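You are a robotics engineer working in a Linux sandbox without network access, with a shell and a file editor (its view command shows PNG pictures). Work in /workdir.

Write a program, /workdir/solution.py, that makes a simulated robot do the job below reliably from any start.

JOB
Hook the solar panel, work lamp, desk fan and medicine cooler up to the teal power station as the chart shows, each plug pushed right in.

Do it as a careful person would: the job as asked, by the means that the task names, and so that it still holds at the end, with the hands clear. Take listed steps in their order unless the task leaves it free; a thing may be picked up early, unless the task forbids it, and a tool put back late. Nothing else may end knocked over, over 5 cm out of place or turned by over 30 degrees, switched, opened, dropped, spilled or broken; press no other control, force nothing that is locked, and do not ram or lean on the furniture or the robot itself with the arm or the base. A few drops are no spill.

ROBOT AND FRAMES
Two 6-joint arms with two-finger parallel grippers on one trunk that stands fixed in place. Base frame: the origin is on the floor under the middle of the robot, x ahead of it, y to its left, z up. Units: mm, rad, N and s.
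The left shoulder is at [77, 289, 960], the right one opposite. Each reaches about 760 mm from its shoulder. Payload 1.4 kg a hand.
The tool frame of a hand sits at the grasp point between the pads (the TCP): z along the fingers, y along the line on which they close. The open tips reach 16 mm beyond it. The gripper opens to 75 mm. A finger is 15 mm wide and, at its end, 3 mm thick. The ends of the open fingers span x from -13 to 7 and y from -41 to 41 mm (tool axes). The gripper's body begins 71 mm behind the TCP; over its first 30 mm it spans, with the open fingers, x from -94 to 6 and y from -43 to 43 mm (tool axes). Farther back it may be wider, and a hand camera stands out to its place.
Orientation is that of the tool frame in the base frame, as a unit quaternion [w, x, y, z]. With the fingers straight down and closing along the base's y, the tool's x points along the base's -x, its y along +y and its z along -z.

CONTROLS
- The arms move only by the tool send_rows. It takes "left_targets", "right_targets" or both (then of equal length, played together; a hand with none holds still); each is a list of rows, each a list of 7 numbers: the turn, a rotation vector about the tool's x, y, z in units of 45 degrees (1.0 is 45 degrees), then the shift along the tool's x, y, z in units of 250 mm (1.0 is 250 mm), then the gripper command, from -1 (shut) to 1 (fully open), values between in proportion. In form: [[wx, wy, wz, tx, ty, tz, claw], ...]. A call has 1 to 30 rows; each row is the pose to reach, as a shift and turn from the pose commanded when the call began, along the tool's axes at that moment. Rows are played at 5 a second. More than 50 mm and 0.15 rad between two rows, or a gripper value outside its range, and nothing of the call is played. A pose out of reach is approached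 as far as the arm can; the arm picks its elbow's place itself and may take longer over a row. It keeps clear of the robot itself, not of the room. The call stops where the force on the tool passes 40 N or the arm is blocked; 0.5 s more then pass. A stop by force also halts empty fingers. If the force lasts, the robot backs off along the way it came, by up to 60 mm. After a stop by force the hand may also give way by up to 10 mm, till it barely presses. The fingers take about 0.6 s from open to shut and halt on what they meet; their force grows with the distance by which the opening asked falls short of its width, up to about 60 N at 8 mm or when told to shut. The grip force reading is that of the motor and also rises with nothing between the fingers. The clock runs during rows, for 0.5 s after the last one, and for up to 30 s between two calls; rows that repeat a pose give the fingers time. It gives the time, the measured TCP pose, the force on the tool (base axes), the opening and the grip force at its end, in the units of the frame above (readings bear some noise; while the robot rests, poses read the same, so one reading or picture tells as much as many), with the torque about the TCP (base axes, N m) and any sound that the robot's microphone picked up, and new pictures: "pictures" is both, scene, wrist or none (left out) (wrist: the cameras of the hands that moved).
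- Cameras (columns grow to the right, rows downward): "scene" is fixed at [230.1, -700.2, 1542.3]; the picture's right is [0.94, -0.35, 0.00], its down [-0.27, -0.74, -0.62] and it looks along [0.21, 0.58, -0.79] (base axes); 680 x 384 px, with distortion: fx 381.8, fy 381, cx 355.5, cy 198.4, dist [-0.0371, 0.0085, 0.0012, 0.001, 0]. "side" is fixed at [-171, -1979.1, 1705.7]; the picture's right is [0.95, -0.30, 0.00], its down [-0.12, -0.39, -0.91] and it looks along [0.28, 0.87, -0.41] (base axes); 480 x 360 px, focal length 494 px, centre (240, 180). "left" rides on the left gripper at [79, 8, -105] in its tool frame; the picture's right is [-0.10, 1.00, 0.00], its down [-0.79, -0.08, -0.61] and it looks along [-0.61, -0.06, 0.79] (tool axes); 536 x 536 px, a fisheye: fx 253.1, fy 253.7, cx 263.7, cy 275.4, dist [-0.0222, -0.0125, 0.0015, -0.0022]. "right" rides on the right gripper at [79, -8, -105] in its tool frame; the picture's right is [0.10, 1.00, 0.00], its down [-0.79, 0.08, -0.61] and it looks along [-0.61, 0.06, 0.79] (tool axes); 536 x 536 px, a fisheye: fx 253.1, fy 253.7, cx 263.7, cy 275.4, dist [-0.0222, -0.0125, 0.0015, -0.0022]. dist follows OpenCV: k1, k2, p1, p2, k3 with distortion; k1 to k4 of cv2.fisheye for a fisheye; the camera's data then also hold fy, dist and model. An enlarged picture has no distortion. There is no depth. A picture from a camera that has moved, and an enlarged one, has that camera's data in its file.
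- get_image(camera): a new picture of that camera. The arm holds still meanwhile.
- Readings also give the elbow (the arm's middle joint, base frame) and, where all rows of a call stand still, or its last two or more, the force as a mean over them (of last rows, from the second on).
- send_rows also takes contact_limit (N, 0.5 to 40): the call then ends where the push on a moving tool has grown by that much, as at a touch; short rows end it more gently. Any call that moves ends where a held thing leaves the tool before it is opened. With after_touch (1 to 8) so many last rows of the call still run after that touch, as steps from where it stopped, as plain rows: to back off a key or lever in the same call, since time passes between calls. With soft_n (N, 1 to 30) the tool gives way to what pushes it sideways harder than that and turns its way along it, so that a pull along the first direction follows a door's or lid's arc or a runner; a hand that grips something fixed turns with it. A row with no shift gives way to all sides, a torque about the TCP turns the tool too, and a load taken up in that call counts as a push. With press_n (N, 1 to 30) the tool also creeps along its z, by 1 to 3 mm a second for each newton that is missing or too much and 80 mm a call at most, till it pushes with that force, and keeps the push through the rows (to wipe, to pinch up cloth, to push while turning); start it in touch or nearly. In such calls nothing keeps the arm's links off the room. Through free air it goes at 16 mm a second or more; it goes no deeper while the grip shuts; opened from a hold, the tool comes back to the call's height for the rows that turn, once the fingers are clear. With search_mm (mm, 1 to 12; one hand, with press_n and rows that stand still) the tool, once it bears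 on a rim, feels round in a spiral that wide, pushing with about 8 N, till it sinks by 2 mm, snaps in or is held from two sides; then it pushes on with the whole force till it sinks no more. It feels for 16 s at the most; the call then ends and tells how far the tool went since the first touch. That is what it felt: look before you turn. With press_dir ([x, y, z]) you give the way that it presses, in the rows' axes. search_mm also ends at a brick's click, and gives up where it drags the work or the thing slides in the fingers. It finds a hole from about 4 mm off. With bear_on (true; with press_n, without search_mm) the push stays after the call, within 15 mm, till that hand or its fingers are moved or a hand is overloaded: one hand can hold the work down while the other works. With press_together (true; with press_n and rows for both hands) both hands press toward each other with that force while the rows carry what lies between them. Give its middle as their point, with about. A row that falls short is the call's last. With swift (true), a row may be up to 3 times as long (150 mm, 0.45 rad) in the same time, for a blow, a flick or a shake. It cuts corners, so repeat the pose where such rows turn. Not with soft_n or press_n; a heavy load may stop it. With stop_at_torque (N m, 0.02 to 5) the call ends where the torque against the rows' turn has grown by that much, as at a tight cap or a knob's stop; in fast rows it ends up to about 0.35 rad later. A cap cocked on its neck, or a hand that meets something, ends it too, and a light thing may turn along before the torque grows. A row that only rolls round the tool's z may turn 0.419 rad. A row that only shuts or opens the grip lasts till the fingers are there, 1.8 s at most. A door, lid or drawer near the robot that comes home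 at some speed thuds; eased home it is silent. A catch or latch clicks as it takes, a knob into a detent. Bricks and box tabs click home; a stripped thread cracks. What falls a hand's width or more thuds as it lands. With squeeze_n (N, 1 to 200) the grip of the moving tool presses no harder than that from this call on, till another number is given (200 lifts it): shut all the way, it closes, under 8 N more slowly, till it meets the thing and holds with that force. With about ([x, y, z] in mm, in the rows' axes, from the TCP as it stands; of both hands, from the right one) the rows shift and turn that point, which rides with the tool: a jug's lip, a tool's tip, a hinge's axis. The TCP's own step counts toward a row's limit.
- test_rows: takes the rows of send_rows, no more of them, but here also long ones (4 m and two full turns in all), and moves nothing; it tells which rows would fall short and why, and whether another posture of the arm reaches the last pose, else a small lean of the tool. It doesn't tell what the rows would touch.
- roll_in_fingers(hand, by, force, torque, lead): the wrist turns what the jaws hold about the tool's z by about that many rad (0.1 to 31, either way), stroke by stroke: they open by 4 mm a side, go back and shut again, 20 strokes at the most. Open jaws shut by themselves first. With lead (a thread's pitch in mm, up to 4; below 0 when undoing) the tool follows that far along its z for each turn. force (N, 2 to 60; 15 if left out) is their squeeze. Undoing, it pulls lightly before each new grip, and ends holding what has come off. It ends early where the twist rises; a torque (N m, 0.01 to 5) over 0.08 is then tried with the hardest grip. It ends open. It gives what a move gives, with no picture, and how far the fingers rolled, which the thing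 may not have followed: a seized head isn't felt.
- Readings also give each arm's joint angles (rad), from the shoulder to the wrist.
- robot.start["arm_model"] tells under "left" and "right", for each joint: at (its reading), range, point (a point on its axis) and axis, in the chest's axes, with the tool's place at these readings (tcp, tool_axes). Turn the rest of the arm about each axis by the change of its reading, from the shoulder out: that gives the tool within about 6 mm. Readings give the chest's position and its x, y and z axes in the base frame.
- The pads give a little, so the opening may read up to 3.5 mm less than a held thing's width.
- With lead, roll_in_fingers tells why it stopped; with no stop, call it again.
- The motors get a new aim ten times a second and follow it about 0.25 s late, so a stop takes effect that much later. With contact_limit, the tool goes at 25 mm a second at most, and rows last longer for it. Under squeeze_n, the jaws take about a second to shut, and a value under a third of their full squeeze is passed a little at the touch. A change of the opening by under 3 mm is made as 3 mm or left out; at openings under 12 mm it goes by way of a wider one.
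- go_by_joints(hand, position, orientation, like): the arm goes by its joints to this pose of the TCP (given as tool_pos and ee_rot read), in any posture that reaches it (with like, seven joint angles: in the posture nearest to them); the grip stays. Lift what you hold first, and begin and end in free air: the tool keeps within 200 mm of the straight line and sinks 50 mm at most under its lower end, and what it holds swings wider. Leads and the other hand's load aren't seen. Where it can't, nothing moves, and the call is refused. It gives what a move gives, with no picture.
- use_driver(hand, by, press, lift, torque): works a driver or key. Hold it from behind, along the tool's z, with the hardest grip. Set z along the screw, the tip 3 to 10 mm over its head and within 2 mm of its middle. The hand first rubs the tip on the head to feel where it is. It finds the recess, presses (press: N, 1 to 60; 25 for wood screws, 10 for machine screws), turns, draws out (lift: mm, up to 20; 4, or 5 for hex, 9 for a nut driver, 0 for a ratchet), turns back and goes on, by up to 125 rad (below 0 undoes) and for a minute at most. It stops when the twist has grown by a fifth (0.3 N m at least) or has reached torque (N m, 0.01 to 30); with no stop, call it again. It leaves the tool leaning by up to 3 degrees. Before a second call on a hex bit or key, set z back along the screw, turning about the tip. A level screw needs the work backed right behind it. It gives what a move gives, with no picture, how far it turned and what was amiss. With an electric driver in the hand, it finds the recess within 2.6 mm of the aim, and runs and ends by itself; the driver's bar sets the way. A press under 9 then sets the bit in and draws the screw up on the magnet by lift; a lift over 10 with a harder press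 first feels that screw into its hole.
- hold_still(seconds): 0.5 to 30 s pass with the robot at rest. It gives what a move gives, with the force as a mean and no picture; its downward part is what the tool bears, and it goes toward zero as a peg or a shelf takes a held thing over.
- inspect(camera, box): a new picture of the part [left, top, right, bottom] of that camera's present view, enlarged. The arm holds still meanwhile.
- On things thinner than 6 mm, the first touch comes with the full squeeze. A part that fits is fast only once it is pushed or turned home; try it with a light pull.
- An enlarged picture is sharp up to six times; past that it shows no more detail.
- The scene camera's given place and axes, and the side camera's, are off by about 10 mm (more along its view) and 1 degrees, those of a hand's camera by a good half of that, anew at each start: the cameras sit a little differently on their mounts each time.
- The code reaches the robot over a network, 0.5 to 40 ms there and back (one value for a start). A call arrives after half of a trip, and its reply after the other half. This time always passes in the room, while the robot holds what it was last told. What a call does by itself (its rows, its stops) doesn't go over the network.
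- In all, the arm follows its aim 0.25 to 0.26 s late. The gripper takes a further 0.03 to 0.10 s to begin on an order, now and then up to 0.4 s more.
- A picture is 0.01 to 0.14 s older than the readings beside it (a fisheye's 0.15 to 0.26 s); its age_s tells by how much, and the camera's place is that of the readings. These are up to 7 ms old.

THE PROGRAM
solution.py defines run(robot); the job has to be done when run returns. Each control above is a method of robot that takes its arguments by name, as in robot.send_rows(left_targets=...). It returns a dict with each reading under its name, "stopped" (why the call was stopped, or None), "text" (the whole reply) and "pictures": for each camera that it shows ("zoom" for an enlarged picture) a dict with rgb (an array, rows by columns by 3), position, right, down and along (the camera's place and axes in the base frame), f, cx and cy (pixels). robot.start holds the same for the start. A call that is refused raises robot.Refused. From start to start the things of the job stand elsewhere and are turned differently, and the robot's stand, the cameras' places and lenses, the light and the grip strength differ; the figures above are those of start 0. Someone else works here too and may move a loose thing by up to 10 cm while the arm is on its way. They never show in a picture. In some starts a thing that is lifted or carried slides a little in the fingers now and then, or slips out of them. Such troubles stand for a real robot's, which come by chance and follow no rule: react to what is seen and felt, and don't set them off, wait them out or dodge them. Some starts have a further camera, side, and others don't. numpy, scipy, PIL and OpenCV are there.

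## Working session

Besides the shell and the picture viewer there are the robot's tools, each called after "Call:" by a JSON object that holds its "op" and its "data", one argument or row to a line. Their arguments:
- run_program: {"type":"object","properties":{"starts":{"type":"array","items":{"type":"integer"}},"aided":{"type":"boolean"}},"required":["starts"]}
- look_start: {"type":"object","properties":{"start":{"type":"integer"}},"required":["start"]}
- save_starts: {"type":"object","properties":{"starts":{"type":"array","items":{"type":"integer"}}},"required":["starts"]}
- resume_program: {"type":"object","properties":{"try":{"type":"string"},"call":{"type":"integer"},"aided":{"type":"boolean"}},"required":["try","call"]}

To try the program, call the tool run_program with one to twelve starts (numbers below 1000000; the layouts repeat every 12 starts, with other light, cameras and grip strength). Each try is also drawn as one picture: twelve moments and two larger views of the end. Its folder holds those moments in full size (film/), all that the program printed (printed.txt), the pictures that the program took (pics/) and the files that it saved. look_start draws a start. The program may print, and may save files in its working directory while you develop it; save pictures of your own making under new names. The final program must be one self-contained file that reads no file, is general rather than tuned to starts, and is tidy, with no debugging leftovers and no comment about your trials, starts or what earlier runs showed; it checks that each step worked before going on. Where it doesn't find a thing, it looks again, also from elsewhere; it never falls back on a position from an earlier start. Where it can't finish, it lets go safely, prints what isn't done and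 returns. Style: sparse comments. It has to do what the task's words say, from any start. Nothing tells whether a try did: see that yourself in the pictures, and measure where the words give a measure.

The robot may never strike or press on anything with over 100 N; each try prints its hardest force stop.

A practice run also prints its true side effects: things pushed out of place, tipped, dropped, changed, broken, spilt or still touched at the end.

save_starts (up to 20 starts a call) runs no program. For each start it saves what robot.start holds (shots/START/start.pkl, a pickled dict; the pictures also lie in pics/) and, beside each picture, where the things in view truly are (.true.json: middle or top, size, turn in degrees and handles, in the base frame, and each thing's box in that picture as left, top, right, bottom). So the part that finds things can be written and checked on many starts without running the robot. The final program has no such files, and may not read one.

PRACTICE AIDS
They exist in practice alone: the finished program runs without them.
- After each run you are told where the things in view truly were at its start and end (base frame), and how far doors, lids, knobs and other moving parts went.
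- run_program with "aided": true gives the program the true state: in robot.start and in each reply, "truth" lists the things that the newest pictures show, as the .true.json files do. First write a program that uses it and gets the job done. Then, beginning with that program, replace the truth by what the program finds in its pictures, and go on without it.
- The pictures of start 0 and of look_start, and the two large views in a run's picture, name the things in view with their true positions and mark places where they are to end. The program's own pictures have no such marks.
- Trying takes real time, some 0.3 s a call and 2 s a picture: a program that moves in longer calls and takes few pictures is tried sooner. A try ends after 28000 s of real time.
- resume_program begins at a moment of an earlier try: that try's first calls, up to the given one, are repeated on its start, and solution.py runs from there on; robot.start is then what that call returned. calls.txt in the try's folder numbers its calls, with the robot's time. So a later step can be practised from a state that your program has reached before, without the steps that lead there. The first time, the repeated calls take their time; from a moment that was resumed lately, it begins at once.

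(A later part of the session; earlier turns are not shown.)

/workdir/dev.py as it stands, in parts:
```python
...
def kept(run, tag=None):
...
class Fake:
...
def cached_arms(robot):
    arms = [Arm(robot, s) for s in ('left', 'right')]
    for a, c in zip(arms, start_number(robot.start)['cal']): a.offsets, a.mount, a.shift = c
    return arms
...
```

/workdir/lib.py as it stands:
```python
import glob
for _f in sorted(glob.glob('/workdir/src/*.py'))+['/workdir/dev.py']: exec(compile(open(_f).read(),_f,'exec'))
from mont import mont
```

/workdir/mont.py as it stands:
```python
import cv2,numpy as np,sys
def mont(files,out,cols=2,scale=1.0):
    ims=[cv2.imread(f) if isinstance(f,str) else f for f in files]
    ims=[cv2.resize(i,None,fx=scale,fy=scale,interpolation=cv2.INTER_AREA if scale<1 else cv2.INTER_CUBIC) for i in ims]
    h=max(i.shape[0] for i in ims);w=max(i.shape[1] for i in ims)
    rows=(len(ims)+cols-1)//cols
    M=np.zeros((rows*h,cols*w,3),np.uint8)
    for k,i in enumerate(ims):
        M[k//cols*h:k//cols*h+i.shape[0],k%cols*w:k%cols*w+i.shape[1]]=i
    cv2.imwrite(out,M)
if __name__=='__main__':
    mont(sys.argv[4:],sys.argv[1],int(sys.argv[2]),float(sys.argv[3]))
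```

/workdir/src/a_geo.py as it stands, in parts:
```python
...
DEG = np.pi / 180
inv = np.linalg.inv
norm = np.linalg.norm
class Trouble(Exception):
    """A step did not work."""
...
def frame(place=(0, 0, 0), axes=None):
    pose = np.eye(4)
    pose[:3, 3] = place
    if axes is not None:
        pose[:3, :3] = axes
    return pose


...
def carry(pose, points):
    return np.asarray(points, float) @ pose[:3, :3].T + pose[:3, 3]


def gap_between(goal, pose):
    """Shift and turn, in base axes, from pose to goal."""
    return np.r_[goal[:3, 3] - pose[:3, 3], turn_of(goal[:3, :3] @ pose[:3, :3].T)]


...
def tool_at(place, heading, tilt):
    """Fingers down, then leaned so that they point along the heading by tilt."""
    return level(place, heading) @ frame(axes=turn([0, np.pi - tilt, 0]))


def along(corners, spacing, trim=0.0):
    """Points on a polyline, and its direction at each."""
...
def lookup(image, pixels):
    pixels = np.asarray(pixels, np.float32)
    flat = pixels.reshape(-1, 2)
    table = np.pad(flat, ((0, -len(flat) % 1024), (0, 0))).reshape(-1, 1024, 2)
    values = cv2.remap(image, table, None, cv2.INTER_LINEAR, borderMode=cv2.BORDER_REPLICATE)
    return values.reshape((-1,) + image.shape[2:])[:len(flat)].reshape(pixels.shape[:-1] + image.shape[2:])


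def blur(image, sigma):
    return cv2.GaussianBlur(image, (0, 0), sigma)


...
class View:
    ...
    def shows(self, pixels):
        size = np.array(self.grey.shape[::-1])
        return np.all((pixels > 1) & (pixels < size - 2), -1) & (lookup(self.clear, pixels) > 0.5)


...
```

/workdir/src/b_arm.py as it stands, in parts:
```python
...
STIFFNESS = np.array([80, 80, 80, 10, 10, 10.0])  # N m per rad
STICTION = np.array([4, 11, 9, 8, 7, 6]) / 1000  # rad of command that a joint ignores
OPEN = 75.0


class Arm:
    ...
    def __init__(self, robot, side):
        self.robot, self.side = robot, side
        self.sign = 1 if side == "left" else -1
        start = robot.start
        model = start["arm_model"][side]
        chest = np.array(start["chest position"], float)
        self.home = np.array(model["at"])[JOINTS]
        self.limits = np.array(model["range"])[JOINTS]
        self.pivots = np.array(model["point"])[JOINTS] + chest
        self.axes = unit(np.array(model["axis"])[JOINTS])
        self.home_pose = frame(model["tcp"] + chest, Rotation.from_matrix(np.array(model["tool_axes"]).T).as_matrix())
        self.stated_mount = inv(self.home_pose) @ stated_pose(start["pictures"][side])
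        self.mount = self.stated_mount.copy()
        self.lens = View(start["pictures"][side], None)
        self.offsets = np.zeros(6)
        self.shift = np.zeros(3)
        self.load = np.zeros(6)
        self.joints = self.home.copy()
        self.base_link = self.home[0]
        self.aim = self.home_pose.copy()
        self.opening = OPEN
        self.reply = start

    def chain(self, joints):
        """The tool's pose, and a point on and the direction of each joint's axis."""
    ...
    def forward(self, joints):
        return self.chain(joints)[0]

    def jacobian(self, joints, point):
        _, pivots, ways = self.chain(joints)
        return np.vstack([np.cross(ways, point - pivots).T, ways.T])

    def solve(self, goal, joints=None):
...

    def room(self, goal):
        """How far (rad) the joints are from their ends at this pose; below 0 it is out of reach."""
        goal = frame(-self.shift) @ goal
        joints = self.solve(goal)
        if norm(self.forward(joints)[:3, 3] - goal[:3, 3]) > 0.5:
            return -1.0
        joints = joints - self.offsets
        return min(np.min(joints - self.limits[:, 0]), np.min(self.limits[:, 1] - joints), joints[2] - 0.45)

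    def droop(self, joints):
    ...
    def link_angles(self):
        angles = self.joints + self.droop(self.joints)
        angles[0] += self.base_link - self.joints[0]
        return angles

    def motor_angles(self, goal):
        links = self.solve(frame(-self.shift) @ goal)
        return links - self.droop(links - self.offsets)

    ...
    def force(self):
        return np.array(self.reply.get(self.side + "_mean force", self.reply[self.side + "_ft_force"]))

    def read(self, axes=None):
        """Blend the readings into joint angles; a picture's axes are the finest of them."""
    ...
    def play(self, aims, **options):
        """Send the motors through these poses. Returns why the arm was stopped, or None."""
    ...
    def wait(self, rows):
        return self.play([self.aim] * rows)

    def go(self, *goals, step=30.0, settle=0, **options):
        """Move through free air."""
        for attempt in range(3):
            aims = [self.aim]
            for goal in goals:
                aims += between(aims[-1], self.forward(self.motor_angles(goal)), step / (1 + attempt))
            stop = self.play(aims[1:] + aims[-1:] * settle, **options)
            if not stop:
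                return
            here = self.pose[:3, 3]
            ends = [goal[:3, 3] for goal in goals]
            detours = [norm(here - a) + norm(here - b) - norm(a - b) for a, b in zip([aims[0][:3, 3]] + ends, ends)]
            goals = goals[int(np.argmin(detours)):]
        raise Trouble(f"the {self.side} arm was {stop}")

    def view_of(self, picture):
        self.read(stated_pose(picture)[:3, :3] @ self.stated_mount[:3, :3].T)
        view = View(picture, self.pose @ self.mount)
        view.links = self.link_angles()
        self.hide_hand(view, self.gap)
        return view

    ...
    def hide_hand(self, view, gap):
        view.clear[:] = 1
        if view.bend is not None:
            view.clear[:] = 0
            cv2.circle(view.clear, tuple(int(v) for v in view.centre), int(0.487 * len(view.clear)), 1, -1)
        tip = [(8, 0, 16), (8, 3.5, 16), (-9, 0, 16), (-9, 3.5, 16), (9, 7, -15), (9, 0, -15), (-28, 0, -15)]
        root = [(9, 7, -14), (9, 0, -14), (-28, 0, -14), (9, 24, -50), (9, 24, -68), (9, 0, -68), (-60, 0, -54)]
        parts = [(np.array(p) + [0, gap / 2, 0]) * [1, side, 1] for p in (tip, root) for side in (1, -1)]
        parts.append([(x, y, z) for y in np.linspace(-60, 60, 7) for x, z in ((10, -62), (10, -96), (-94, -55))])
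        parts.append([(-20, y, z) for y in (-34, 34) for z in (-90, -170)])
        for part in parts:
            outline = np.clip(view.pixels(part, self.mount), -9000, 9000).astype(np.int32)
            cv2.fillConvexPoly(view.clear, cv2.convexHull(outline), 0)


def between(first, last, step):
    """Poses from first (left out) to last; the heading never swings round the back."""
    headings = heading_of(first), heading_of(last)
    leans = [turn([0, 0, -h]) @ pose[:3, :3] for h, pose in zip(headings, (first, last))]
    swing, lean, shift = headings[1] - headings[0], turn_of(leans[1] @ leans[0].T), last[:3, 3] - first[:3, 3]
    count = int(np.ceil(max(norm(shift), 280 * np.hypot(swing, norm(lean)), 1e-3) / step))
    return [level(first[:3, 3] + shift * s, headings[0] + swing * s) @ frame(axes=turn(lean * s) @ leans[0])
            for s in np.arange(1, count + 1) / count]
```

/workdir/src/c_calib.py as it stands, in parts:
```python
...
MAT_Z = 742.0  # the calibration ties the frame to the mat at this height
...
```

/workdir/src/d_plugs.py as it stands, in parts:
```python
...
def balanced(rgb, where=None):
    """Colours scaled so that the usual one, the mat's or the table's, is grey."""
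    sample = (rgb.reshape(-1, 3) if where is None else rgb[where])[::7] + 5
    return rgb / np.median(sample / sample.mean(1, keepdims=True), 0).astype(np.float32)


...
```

View /workdir/v/a.png

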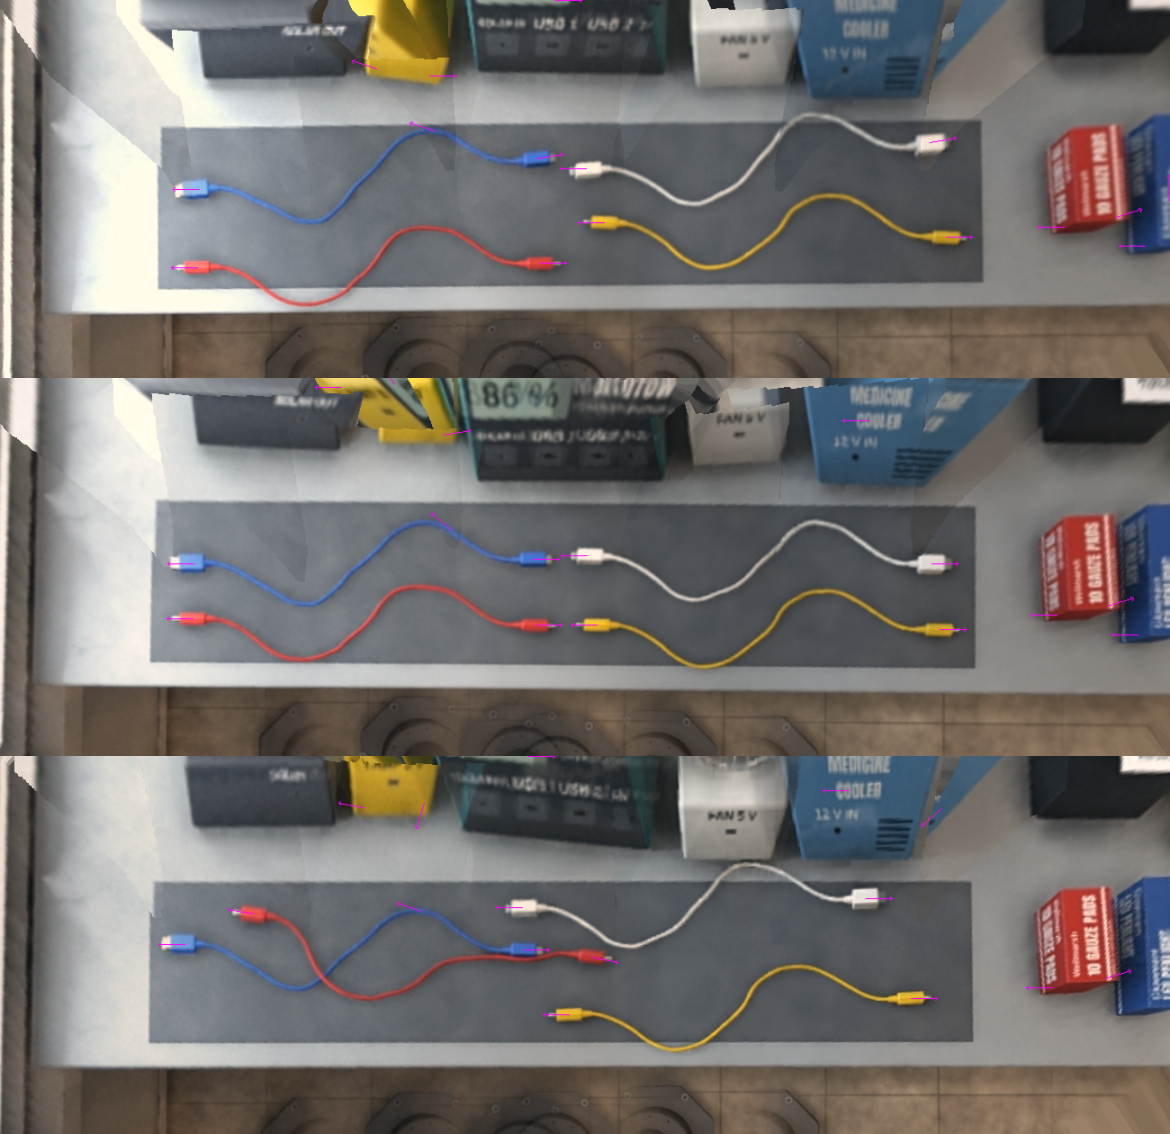

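```bash
cd /workdir && cat > t3.py <<'E'
from lib import *
v=[k for k in kept('007_start0','w') if k['call']==20][0]['view']
pose=[k for k in kept('007_start0','own') if k['call']==18][0]['pose']
H=pose@inv(tool_at((0,0,0),0,42*DEG));out=[]
for y in(8,40):
    zz,xx=np.mgrid[160:-40:-.33,80:-120:-.33]
    im=np.ascontiguousarray((255*(lookup(v.rgb,v.pixels(carry(H,np.dstack([xx,0*xx+y,zz]))))/255)**.6)[...,::-1].astype(np.uint8))
    px=lambda p:tuple(int(t) for t in((80-p[0])/.33,(160-p[2])/.33))
    P=[carry(inv(H)@pose,[x,y,z]) for x,z in((6,-101),(6,14),(-8,14),(-38,-32),(-92,-52),(-94,-71),(-94,-101))]
    for a,b in zip(P,P[1:]):cv2.line(im,px(a),px(b),(0,255,0),1)
    out.append(im)
mont(out,'v/a.png',2,1)
E
python3 t3.py
cat > src/e_sockets.py <<'E'
# ---------------------------------------------------------------- sockets

SOCKET_Z = MAT_Z + 35.5  # a socket's frame is at its mouth, x into the device
HOLES = {"round": (6.5, 6.5), "slim": (9.5, 3.8), "wide": (13.2, 5.6)}
RIM = 0.85
# Per device: the colour of its front, and boxes round it (front, back, right, left, top) in its frame.
DEVICES = {
    "power station": ("dark", [(0, 130, -105, 105, 87), (45, 85, -70, 70, 121)]),
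    "solar panel": ("dark", [(0, 170, -48, 112, 28), (12, 170, -48, 112, 70), (35, 170, -48, 112, 140),
                             (80, 170, -48, 112, 250)]),
    "work lamp": ("yellow", [(0, 110, -43, 43, 28), (25, 90, -43, 43, 110)]),
    "desk fan": ("white", [(0, 110, -50, 50, 28), (25, 90, -55, 55, 137)]),
    "medicine cooler": ("blue", [(0, 170, -84, 41, 90)]),
}
# The chart: each lead's two sockets (label, device, place along its front, kind).
CHART = {
    "yellow": [("SOLAR IN", "power station", 75, "round"), ("SOLAR OUT", "solar panel", 0, "round")],
    "red": [("12 V OUT", "power station", -75, "round"), ("12 V IN", "medicine cooler", 0, "round")],
    "white": [("USB 1", "power station", 25, "wide"), ("LAMP 5 V", "work lamp", 0, "slim")],
    "blue": [("USB 2", "power station", -25, "wide"), ("FAN 5 V", "desk fan", 0, "slim")],
}


def face_grid(right, left, bottom, top, step):
    z, y = np.mgrid[bottom:top + 1e-6:step, right:left + 1e-6:step]
    return np.dstack([0 * y, y, z])


def details(grey, step):
    image = np.sqrt(np.maximum(grey, 0))
    return blur(image, 0.3 / step) - blur(image, 5 / step)


def socket_scores(grey, kind, step):
    """How much each pixel of an upright picture of a front looks like a socket: in a dark, and in a light front."""
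    _, y, z = np.abs(face_grid(-13, 13, -8, 8, step)).transpose(2, 0, 1)
    width, height = HOLES[kind]
    outside = np.hypot(y, z) - width / 2 if kind == "round" else np.maximum(y - width / 2, z - height / 2)
    hole, ring = (np.clip(0.5 - (outside - edge) / step, 0, 1).astype(np.float32) for edge in (0, RIM))
    image, scores = details(grey, step), []
    spread = np.sqrt(np.maximum(cv2.blur(image ** 2, y.shape[::-1]) - cv2.blur(image, y.shape[::-1]) ** 2, 0) + 0.01)
    for front, rim in ((0.3, 1.0), (1.0, 0.8)):
        stencil = details(blur(0.1 + front * (1 - ring) + rim * (ring - hole), 0.3 / step), step)
        stencil = (stencil - stencil.mean()) / stencil.std() / stencil.size
        scores.append(cv2.filter2D(image, -1, stencil) / spread)
    return np.array(scores)


def front_colour(rgb, dark):
    r, g, b = rgb / (rgb.max() + 15)
    return "yellow" if min(r, g) - b > 0.3 else "blue" if b - r > 0.25 else "dark" if dark else "white"


def spot_sockets(view):
    """What looks like a socket at the sockets' height: (kind, colour of the front, place, score)."""
    eye, rgb, spots = view.pose[:3, 3], balanced(view.rgb), []
    for x in np.arange(400, 700, 40):
        if x < eye[0] + 130:
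            continue
        band = 12 + 25 * (eye[2] - SOCKET_Z) / (x - eye[0])
        grid = face_grid(-220, 220, -band, band, 0.5) + [x, eye[1], SOCKET_Z]
        pixels = view.pixels(grid)
        picture = lookup(rgb, pixels)
        places = eye + (grid - eye) * (SOCKET_Z - eye[2]) / (grid[..., 2:] - eye[2])
        usable = cv2.erode(view.shows(pixels).astype(np.uint8), np.ones((21, 35))) * (np.abs(places[..., 0] - x) < 25)
        for kind in HOLES:
            scores = socket_scores(picture.mean(2), kind, 0.5)
            score = scores.max(0)
            for i, j in np.argwhere((score * usable > 0.55) & (score == cv2.dilate(score, np.ones((15, 25))))):
                around = np.median(picture[i - 14:i + 15, max(j - 24, 0):j + 25].reshape(-1, 3), 0)
                spots.append((kind, front_colour(around, scores[0, i, j] == score[i, j]), places[i, j], score[i, j], around))
    return spots
E
cat > t2.py <<'E'
from lib import *
for s in range(3):
    run=f'005_start{s}';st=kept(run,'start')[0]['start'];A={a.side:a for a in cached_arms(Fake(st))}
    S=[];t=time.time()
    for k in kept(run,'frontz'):
        a=A[k['side']];v=k['view']
        S+=spot_sockets(v)
    print(s,time.time()-t,len(S))
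    S.sort(key=lambda p:-p[3]);K=[]
    for p in S:
        for g in K:
            if norm(g[0][2]-p[2])<14: g.append(p);break
        else: K.append([p])
    for g in K[:12]: print('  ',g[0][0],g[0][1],g[0][2][:2].round(),g[0][4].round(),{(a[0],b[0]):round(float(max(p[3] for p in g if p[:2]==(a,b))),2) for a,b in {p[:2] for p in g}})
E
python3 t2.py
```

```text
0 1.7969419956207275 213
   slim white [ 529. -190.] [158. 147. 136.] {('s', 'w'): 0.97, ('r', 'w'): 0.77, ('w', 'w'): 0.77}
   round blue [ 516. -305.] [ 51.  78. 100.] {('r', 'b'): 0.95, ('w', 'b'): 0.56, ('s', 'b'): 0.7}
   slim yellow [521. 185.] [238. 188.  30.] {('w', 'y'): 0.7, ('r', 'y'): 0.7, ('s', 'y'): 0.95}
   round dark [515. 297.] [56. 58. 63.] {('r', 'd'): 0.94}
   round dark [542. -77.] [62. 65. 68.] {('s', 'w'): 0.57, ('r', 'd'): 0.91}
   wide dark [539.  26.] [67. 71. 75.] {('s', 'w'): 0.9, ('w', 'd'): 0.9, ('r', 'w'): 0.6, ('w', 'w'): 0.9}
   round dark [537.  78.] [68. 73. 79.] {('s', 'w'): 0.57, ('r', 'd'): 0.9}
   slim white [537. -28.] [63. 64. 65.] {('s', 'w'): 0.9, ('w', 'd'): 0.88, ('r', 'w'): 0.6, ('w', 'w'): 0.86}
   wide blue [ 466. -369.] [54. 71. 79.] {('s', 'w'): 0.61, ('w', 'b'): 0.69}
   wide white [ 467. -192.] [110. 112. 111.] {('s', 'w'): 0.63, ('w', 'w'): 0.69}
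   wide white [644. 126.] [61. 55. 35.] {('s', 'w'): 0.56, ('w', 'w'): 0.67}
   slim blue [ 538. -365.] [ 63.  91. 113.] {('w', 'b'): 0.64, ('s', 'b'): 0.67}
1 1.9110076427459717 225
   slim white [ 517. -212.] [132. 120. 108.] {('s', 'w'): 0.98, ('r', 'w'): 0.75, ('w', 'w'): 0.76}
   round blue [ 496. -345.] [ 62.  88. 109.] {('r', 'b'): 0.98, ('w', 'b'): 0.61, ('s', 'b'): 0.72}
   slim yellow [538. 139.] [201. 157.  33.] {('w', 'y'): 0.72, ('r', 'y'): 0.69, ('s', 'y'): 0.95}
   slim white [497.  -4.] [55. 56. 57.] {('s', 'w'): 0.93, ('w', 'd'): 0.88, ('r', 'w'): 0.63, ('w', 'w'): 0.88}
   round dark [ 496. -105.] [44. 46. 47.] {('s', 'w'): 0.58, ('r', 'd'): 0.92}
   round dark [497.  46.] [57. 59. 61.] {('s', 'w'): 0.57, ('r', 'd'): 0.91}
   slim white [499. -55.] [49. 51. 52.] {('s', 'w'): 0.9, ('w', 'd'): 0.89, ('r', 'w'): 0.58}
   round dark [530. 275.] [57. 60. 64.] {('r', 'd'): 0.73}
   wide blue [ 447. -401.] [53. 70. 81.] {('s', 'w'): 0.64, ('w', 'b'): 0.7}
   wide blue [ 449. -324.] [51. 71. 88.] {('w', 'b'): 0.69, ('s', 'b'): 0.62}
   wide white [476. 125.] [127. 117.  83.] {('w', 'y'): 0.65, ('s', 'w'): 0.6, ('s', 'y'): 0.57, ('w', 'w'): 0.68}
   wide white [696.  46.] [119. 129. 116.] {('s', 'w'): 0.56, ('r', 'w'): 0.55, ('w', 'w'): 0.67}
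2 1.834839105606079 199
   slim white [ 502. -201.] [153. 141. 129.] {('s', 'w'): 0.99, ('r', 'w'): 0.73, ('w', 'w'): 0.79}
   round blue [ 500. -332.] [ 56.  84. 106.] {('r', 'b'): 0.97, ('w', 'b'): 0.6, ('s', 'b'): 0.7}
   slim yellow [551. 154.] [203. 161.  35.] {('w', 'y'): 0.66, ('r', 'y'): 0.67, ('s', 'y'): 0.95}
   slim yellow [550. 172.] [167. 129.  25.] {('w', 'y'): 0.64, ('r', 'y'): 0.69, ('s', 'y'): 0.93}
   round dark [515. -88.] [56. 59. 62.] {('s', 'w'): 0.57, ('r', 'd'): 0.91}
   slim white [524.  -2.] [64. 68. 73.] {('s', 'w'): 0.9, ('w', 'd'): 0.83, ('r', 'w'): 0.61}
   wide dark [520. -41.] [60. 64. 67.] {('s', 'w'): 0.86, ('w', 'd'): 0.89, ('r', 'w'): 0.57}
   wide dark [524.  17.] [59. 62. 64.] {('s', 'w'): 0.88, ('w', 'd'): 0.88, ('r', 'w'): 0.59}
   round dark [539. 272.] [57. 58. 64.] {('r', 'd'): 0.86}
   round dark [529.  64.] [62. 65. 69.] {('s', 'w'): 0.56, ('r', 'd'): 0.82}
   round white [ 501. -215.] [147. 141. 133.] {('r', 'w'): 0.75}
   wide blue [ 453. -384.] [57. 75. 85.] {('s', 'w'): 0.67, ('w', 'b'): 0.72}
```

View /workdir/v/a.png

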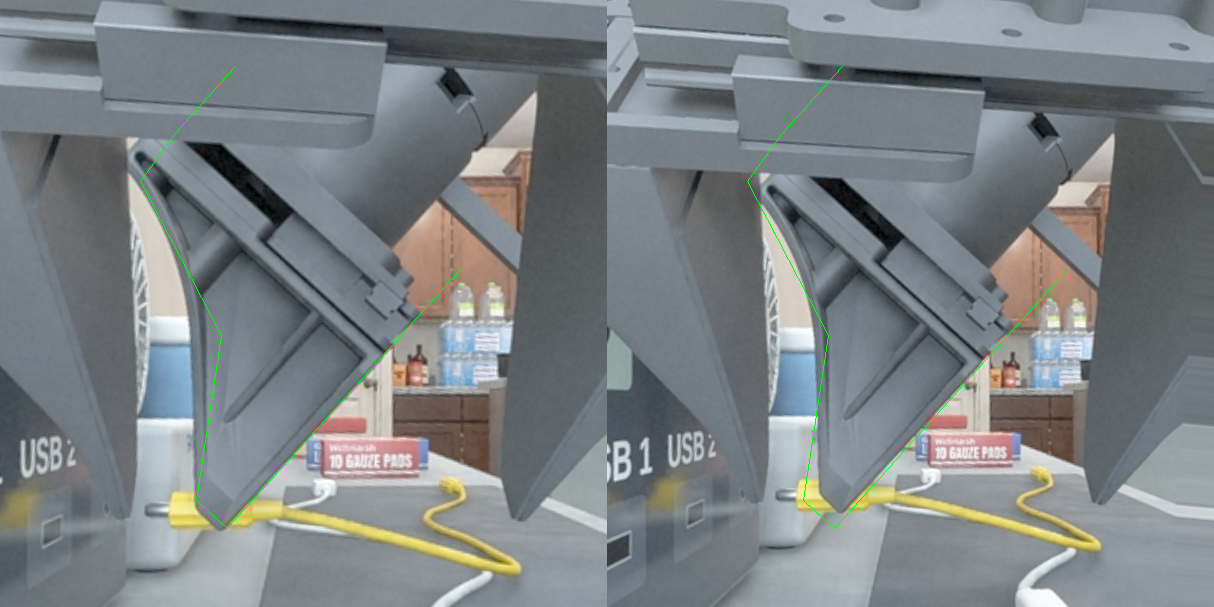

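```bash
cd /workdir && python3 - <<'E'
s=open('src/b_arm.py').read()
s=s.replace('''STICTION = np.array([4, 11, 9, 8, 7, 6]) / 1000  # rad of command that a joint ignores
OPEN = 75.0
''','''FRICTION = np.array([4, 12, 10, 8, 8, 6.5]) / 1000  # rad by which a moving joint trails its command
OPEN = 75.0
FINGER = [[(7, 0, 15), (7, 3, 15), (-9, 0, 15), (-9, 3, 15), (8, 7, -15), (8, 0, -15), (-34, 0, -15)],
          [(8, 7, -15), (8, 0, -15), (-34, 0, -15), (8, 23, -50), (8, 23, -68), (8, 0, -68), (-57, 0, -36),
           (-57, 23, -56)],
          [(-57, 0, -36), (-57, 23, -56), (-70, 0, -45), (-95, 0, -55), (-95, 10, -60)]]
''')
s=s.replace('''        self.load = np.zeros(6)
''','''        self.load = np.zeros(6)
        self.way = np.ones(6)
        self.lag = {1: FRICTION.copy(), -1: -FRICTION}
''')
a=s.index('        tip = [(8, 0, 16)');b=s.index('        parts.append([(x, y, z) for y')
s=s[:a]+'''        parts = finger_parts(gap)
'''+s[b:]
s=s.replace('''    def view_of(self, picture):''','''    def land(self, goal, back, rows=8, free=True):
        """Come to goal from goal + back, each joint running one way so that its friction can be allowed for."""
        self.load = np.zeros(6)
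        end = self.motor_angles(goal)
        path = [self.motor_angles(frame(np.multiply(back, s)) @ goal) - end for s in np.linspace(1, 0, rows + 1)]
        self.way = np.where(np.abs(path[0]) > 0.003, np.sign(path[0]), self.way)
        run_up = self.way * np.maximum(0.01 + 2 * FRICTION - self.way * -path[0] * -1, 0)
        lag = np.where(self.way < 0, self.lag[1], self.lag[-1])
        aims = between(self.aim, self.forward(end + path[0] + run_up), 15)
        aims += [self.forward(end + path[k] + run_up * (1 - k / rows) ** 2 + lag) for k in range(1, rows + 1)]
        stop = self.play(aims)
        if stop:
            raise Trouble(f"the {self.side} arm was {stop}")
        if free:
            for sign, known in self.lag.items():
                seen = np.clip(end + lag - self.joints, sign * FRICTION - 0.015, sign * FRICTION + 0.015)
                known[self.way == -sign] = seen[self.way == -sign]

    def press(self, goal, point, force):
        """Wind the joints' springs up so that the hand, at goal, bears on a point with this force."""
        self.load = self.jacobian(self.link_angles(), point - self.shift)[:3].T @ force / 1000
        aim = self.forward(self.motor_angles(goal) + self.load / STIFFNESS)
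        return self.play(between(self.aim, aim, 10) + [aim] * 2)

    def grip(self, opening):
        self.opening = opening
        self.wait(4)

    def view_of(self, picture):''').replace('self.way * -path[0] * -1','self.way * path[0]')
s=s.replace('''        """Move through free air."""
''','''        """Move through free air."""
        self.load = np.zeros(6)
''')
s=s.replace('''    def room(self, goal):
        """How far (rad) the joints are from their ends at this pose; below 0 it is out of reach."""''','''    def room(self, goal, force=(0, 0, 0)):
        """How far (rad) the motors' aims are from their ends at this pose; below 0 it is out of reach."""''')
s=s.replace('''        joints = joints - self.offsets
        return min(np.min(joints - self.limits[:, 0]), np.min(self.limits[:, 1] - joints), joints[2] - 0.45)
''','''        wound = self.jacobian(joints, goal[:3, 3])[:3].T @ force / 1000 / STIFFNESS
        joints = joints - self.offsets + [0 * wound, wound]
        return min(np.min(joints - self.limits[:, 0]), np.min(self.limits[:, 1] - joints), joints[:, 2].min() - 0.4)
''')
s=s.replace('''def between(first''','''def finger_parts(gap):
    return [(np.array(part) + [0, gap / 2, 0]) * [1, side, 1] for part in FINGER for side in (1, -1)]


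def hand_points(gap):
    corners = [(6, -43), (6, 43), (-80, 43), (-94, 20), (-94, -20), (-80, -43), (6, -43)]
    body = [along([(x, y, z) for x, y in corners], 15)[0] for z in (-71, -100, -150, -200)]
    camera = np.mgrid[64:95:30, -23:24:46, -120:-89:30].reshape(3, -1).T
    return np.vstack([along(part, 10)[0] for part in finger_parts(gap)] + body + [camera])


def between(first''')
open('src/b_arm.py','w').write(s)
E
cat > t3.py <<'E'
from lib import *
st=kept('005_start0','start')[0]['start'];L,R=cached_arms(Fake(st))
print(R.limits,L.limits);print(R.pivots)
for q3 in(0,.1,.2,.3,.4,.5,.6,.8):
    _,p,_=R.chain(np.array([0,.6,q3,.6,1.57,0]));print(q3,norm(p[3]-p[1]).round(1),end='; ')
print()
for x in(460,500,550,580):
    for F in((0,0,0),(28,0,-19)):
        ys=[y for y in range(-700,400,10) if R.room(tool_at((x-26,y,787),0,43*DEG),F)>0.02];print(x,F,ys[0],ys[-1],R.solve(tool_at((x-26,ys[-1],787),0,43*DEG)))
t=time.time()
for i in range(100):R.room(tool_at((400,-100+i,787),0,43*DEG))
print(time.time()-t)
for tilt in(0,20,43):
  for x in(290,350,450):
    print(tilt,x,[(y,(lambda h:(h[0],h[-1],len(h)*5-5-h[-1]+h[0]) if h else None)([h for h in range(-180,181,5) if R.room(tool_at((x,y,758),h*DEG,tilt*DEG))>0.03])) for y in(-560,-430,-300,-150,0,150,300)])
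E
python3 t3.py
```

```text
[[-2.58  3.02]
 [-1.54  2.06]
 [ 0.03  3.05]
 [-1.54  1.54]
 [ 0.03  3.11]
 [-2.06  2.06]] [[-2.58  3.02]
 [-1.54  2.06]
 [ 0.03  3.05]
 [-1.54  1.54]
 [ 0.03  3.11]
 [-2.06  2.06]]
[[  60.  -300.1  918.9]
 [  75.3 -287.2  959.8]
 [ 105.9 -261.4 1220.8]
 [ 297.1 -100.4 1254.4]
 [ 327.6  -74.7 1180.6]
 [ 297.3  -99.8 1145.1]]
0 512.5; 0.1 515.0; 0.2 516.2; 0.3 516.0; 0.4 514.6; 0.5 511.9; 0.6 507.9; 0.8 496.2; 
460 (0, 0, 0) -700 160 [1.   1.19 0.83 0.66 2.18 0.85]
460 (28, 0, -19) -700 160 [1.   1.19 0.83 0.66 2.18 0.85]
500 (0, 0, 0) -700 140 [0.92 1.22 0.78 0.63 2.15 0.77]
500 (28, 0, -19) -700 140 [0.92 1.22 0.78 0.63 2.15 0.77]
550 (0, 0, 0) -700 100 [0.81 1.21 0.81 0.55 2.09 0.65]
550 (28, 0, -19) -700 100 [0.81 1.21 0.81 0.55 2.09 0.65]
580 (0, 0, 0) -700 80 [0.74 1.25 0.73 0.56 2.05 0.59]
580 (28, 0, -19) -700 80 [0.74 1.25 0.73 0.56 2.05 0.59]
0.10846257209777832
0 290 [(-560, (-170, 70, 0)), (-430, (-150, 95, 0)), (-300, (-120, 125, 0)), (-150, (-90, 155, 0)), (0, (-70, 170, 0)), (150, (-55, 180, -150)), (300, None)]
0 350 [(-560, (-160, 75, 0)), (-430, (-145, 95, 0)), (-300, (-120, 120, 0)), (-150, (-95, 145, 0)), (0, (-75, 165, 0)), (150, (-65, 175, -230)), (300, None)]
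0 450 [(-560, (-155, 85, 0)), (-430, (-140, 100, 0)), (-300, (-120, 120, 0)), (-150, (-100, 140, 0)), (0, (-80, 155, -100)), (150, None), (300, None)]
20 290 [(-560, (-160, 60, 0)), (-430, (-140, 80, 0)), (-300, (-110, 110, 0)), (-150, (-75, 140, 0)), (0, (-60, 160, 0)), (150, (-40, 165, 0)), (300, None)]
20 350 [(-560, (-155, 70, 0)), (-430, (-135, 85, 0)), (-300, (-110, 110, 0)), (-150, (-85, 135, 0)), (0, (-65, 155, 0)), (150, (-5, 120, 0)), (300, None)]
20 450 [(-560, (-145, 75, 0)), (-430, (-130, 90, 0)), (-300, (-110, 110, 0)), (-150, (-90, 130, 0)), (0, (-75, 145, 0)), (150, None), (300, None)]
43 290 [(-560, (-145, 45, 0)), (-430, (-120, 60, 0)), (-300, (-85, 90, -40)), (-150, (-60, 125, 0)), (0, (-45, 145, 0)), (150, (-25, 150, 0)), (300, (50, 85, 0))]
43 350 [(-560, (-140, 55, 0)), (-430, (-115, 70, 0)), (-300, (-90, 95, 0)), (-150, (-65, 120, 0)), (0, (-50, 140, 0)), (150, (-20, 135, 0)), (300, None)]
43 450 [(-560, (-130, 65, 0)), (-430, (-115, 80, 0)), (-300, (-95, 95, 0)), (-150, (-75, 115, 0)), (0, (-55, 130, 0)), (150, (0, 100, 0)), (300, None)]
```

```bash
cd /workdir && cat > t3.py <<'E'
from lib import *
st=kept('005_start0','start')[0]['start'];L,R=cached_arms(Fake(st))
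for y in(130,140,150,160,165,170,180):
    g=tool_at((434,y,787),0,43*DEG);q=R.solve(frame(-R.shift)@g);print(y,q,R.room(g),gap_between(frame(-R.shift)@g,R.forward(q)))
E
python3 t3.py
```

```text
130 [0.99 1.12 0.98 0.57 2.18 0.83] 0.5770080940069707 [ 0.  0.  0. -0.  0. -0.]
140 [1.   1.17 0.87 0.62 2.18 0.85] 0.4758856836401535 [ 0.  0.  0. -0.  0. -0.]
150 [1.01 1.23 0.75 0.69 2.18 0.86] 0.35513332251038343 [ 0.  0.  0. -0.  0. -0.]
160 [1.01 1.31 0.59 0.78 2.19 0.87] 0.19563546841600166 [ 0.  0.  0. -0.  0. -0.]
165 [1.02 1.37 0.48 0.84 2.19 0.87] 0.07852147720239977 [ 0.  0.  0. -0.  0. -0.]
170 [1.02 1.5  0.21 0.98 2.19 0.88] -1.0 [ 0.27  0.47  0.04 -0.    0.   -0.  ]
180 [1.03 1.61 0.   1.09 2.2  0.89] -1.0 [ 6.58 11.1   1.05 -0.    0.   -0.  ]
```

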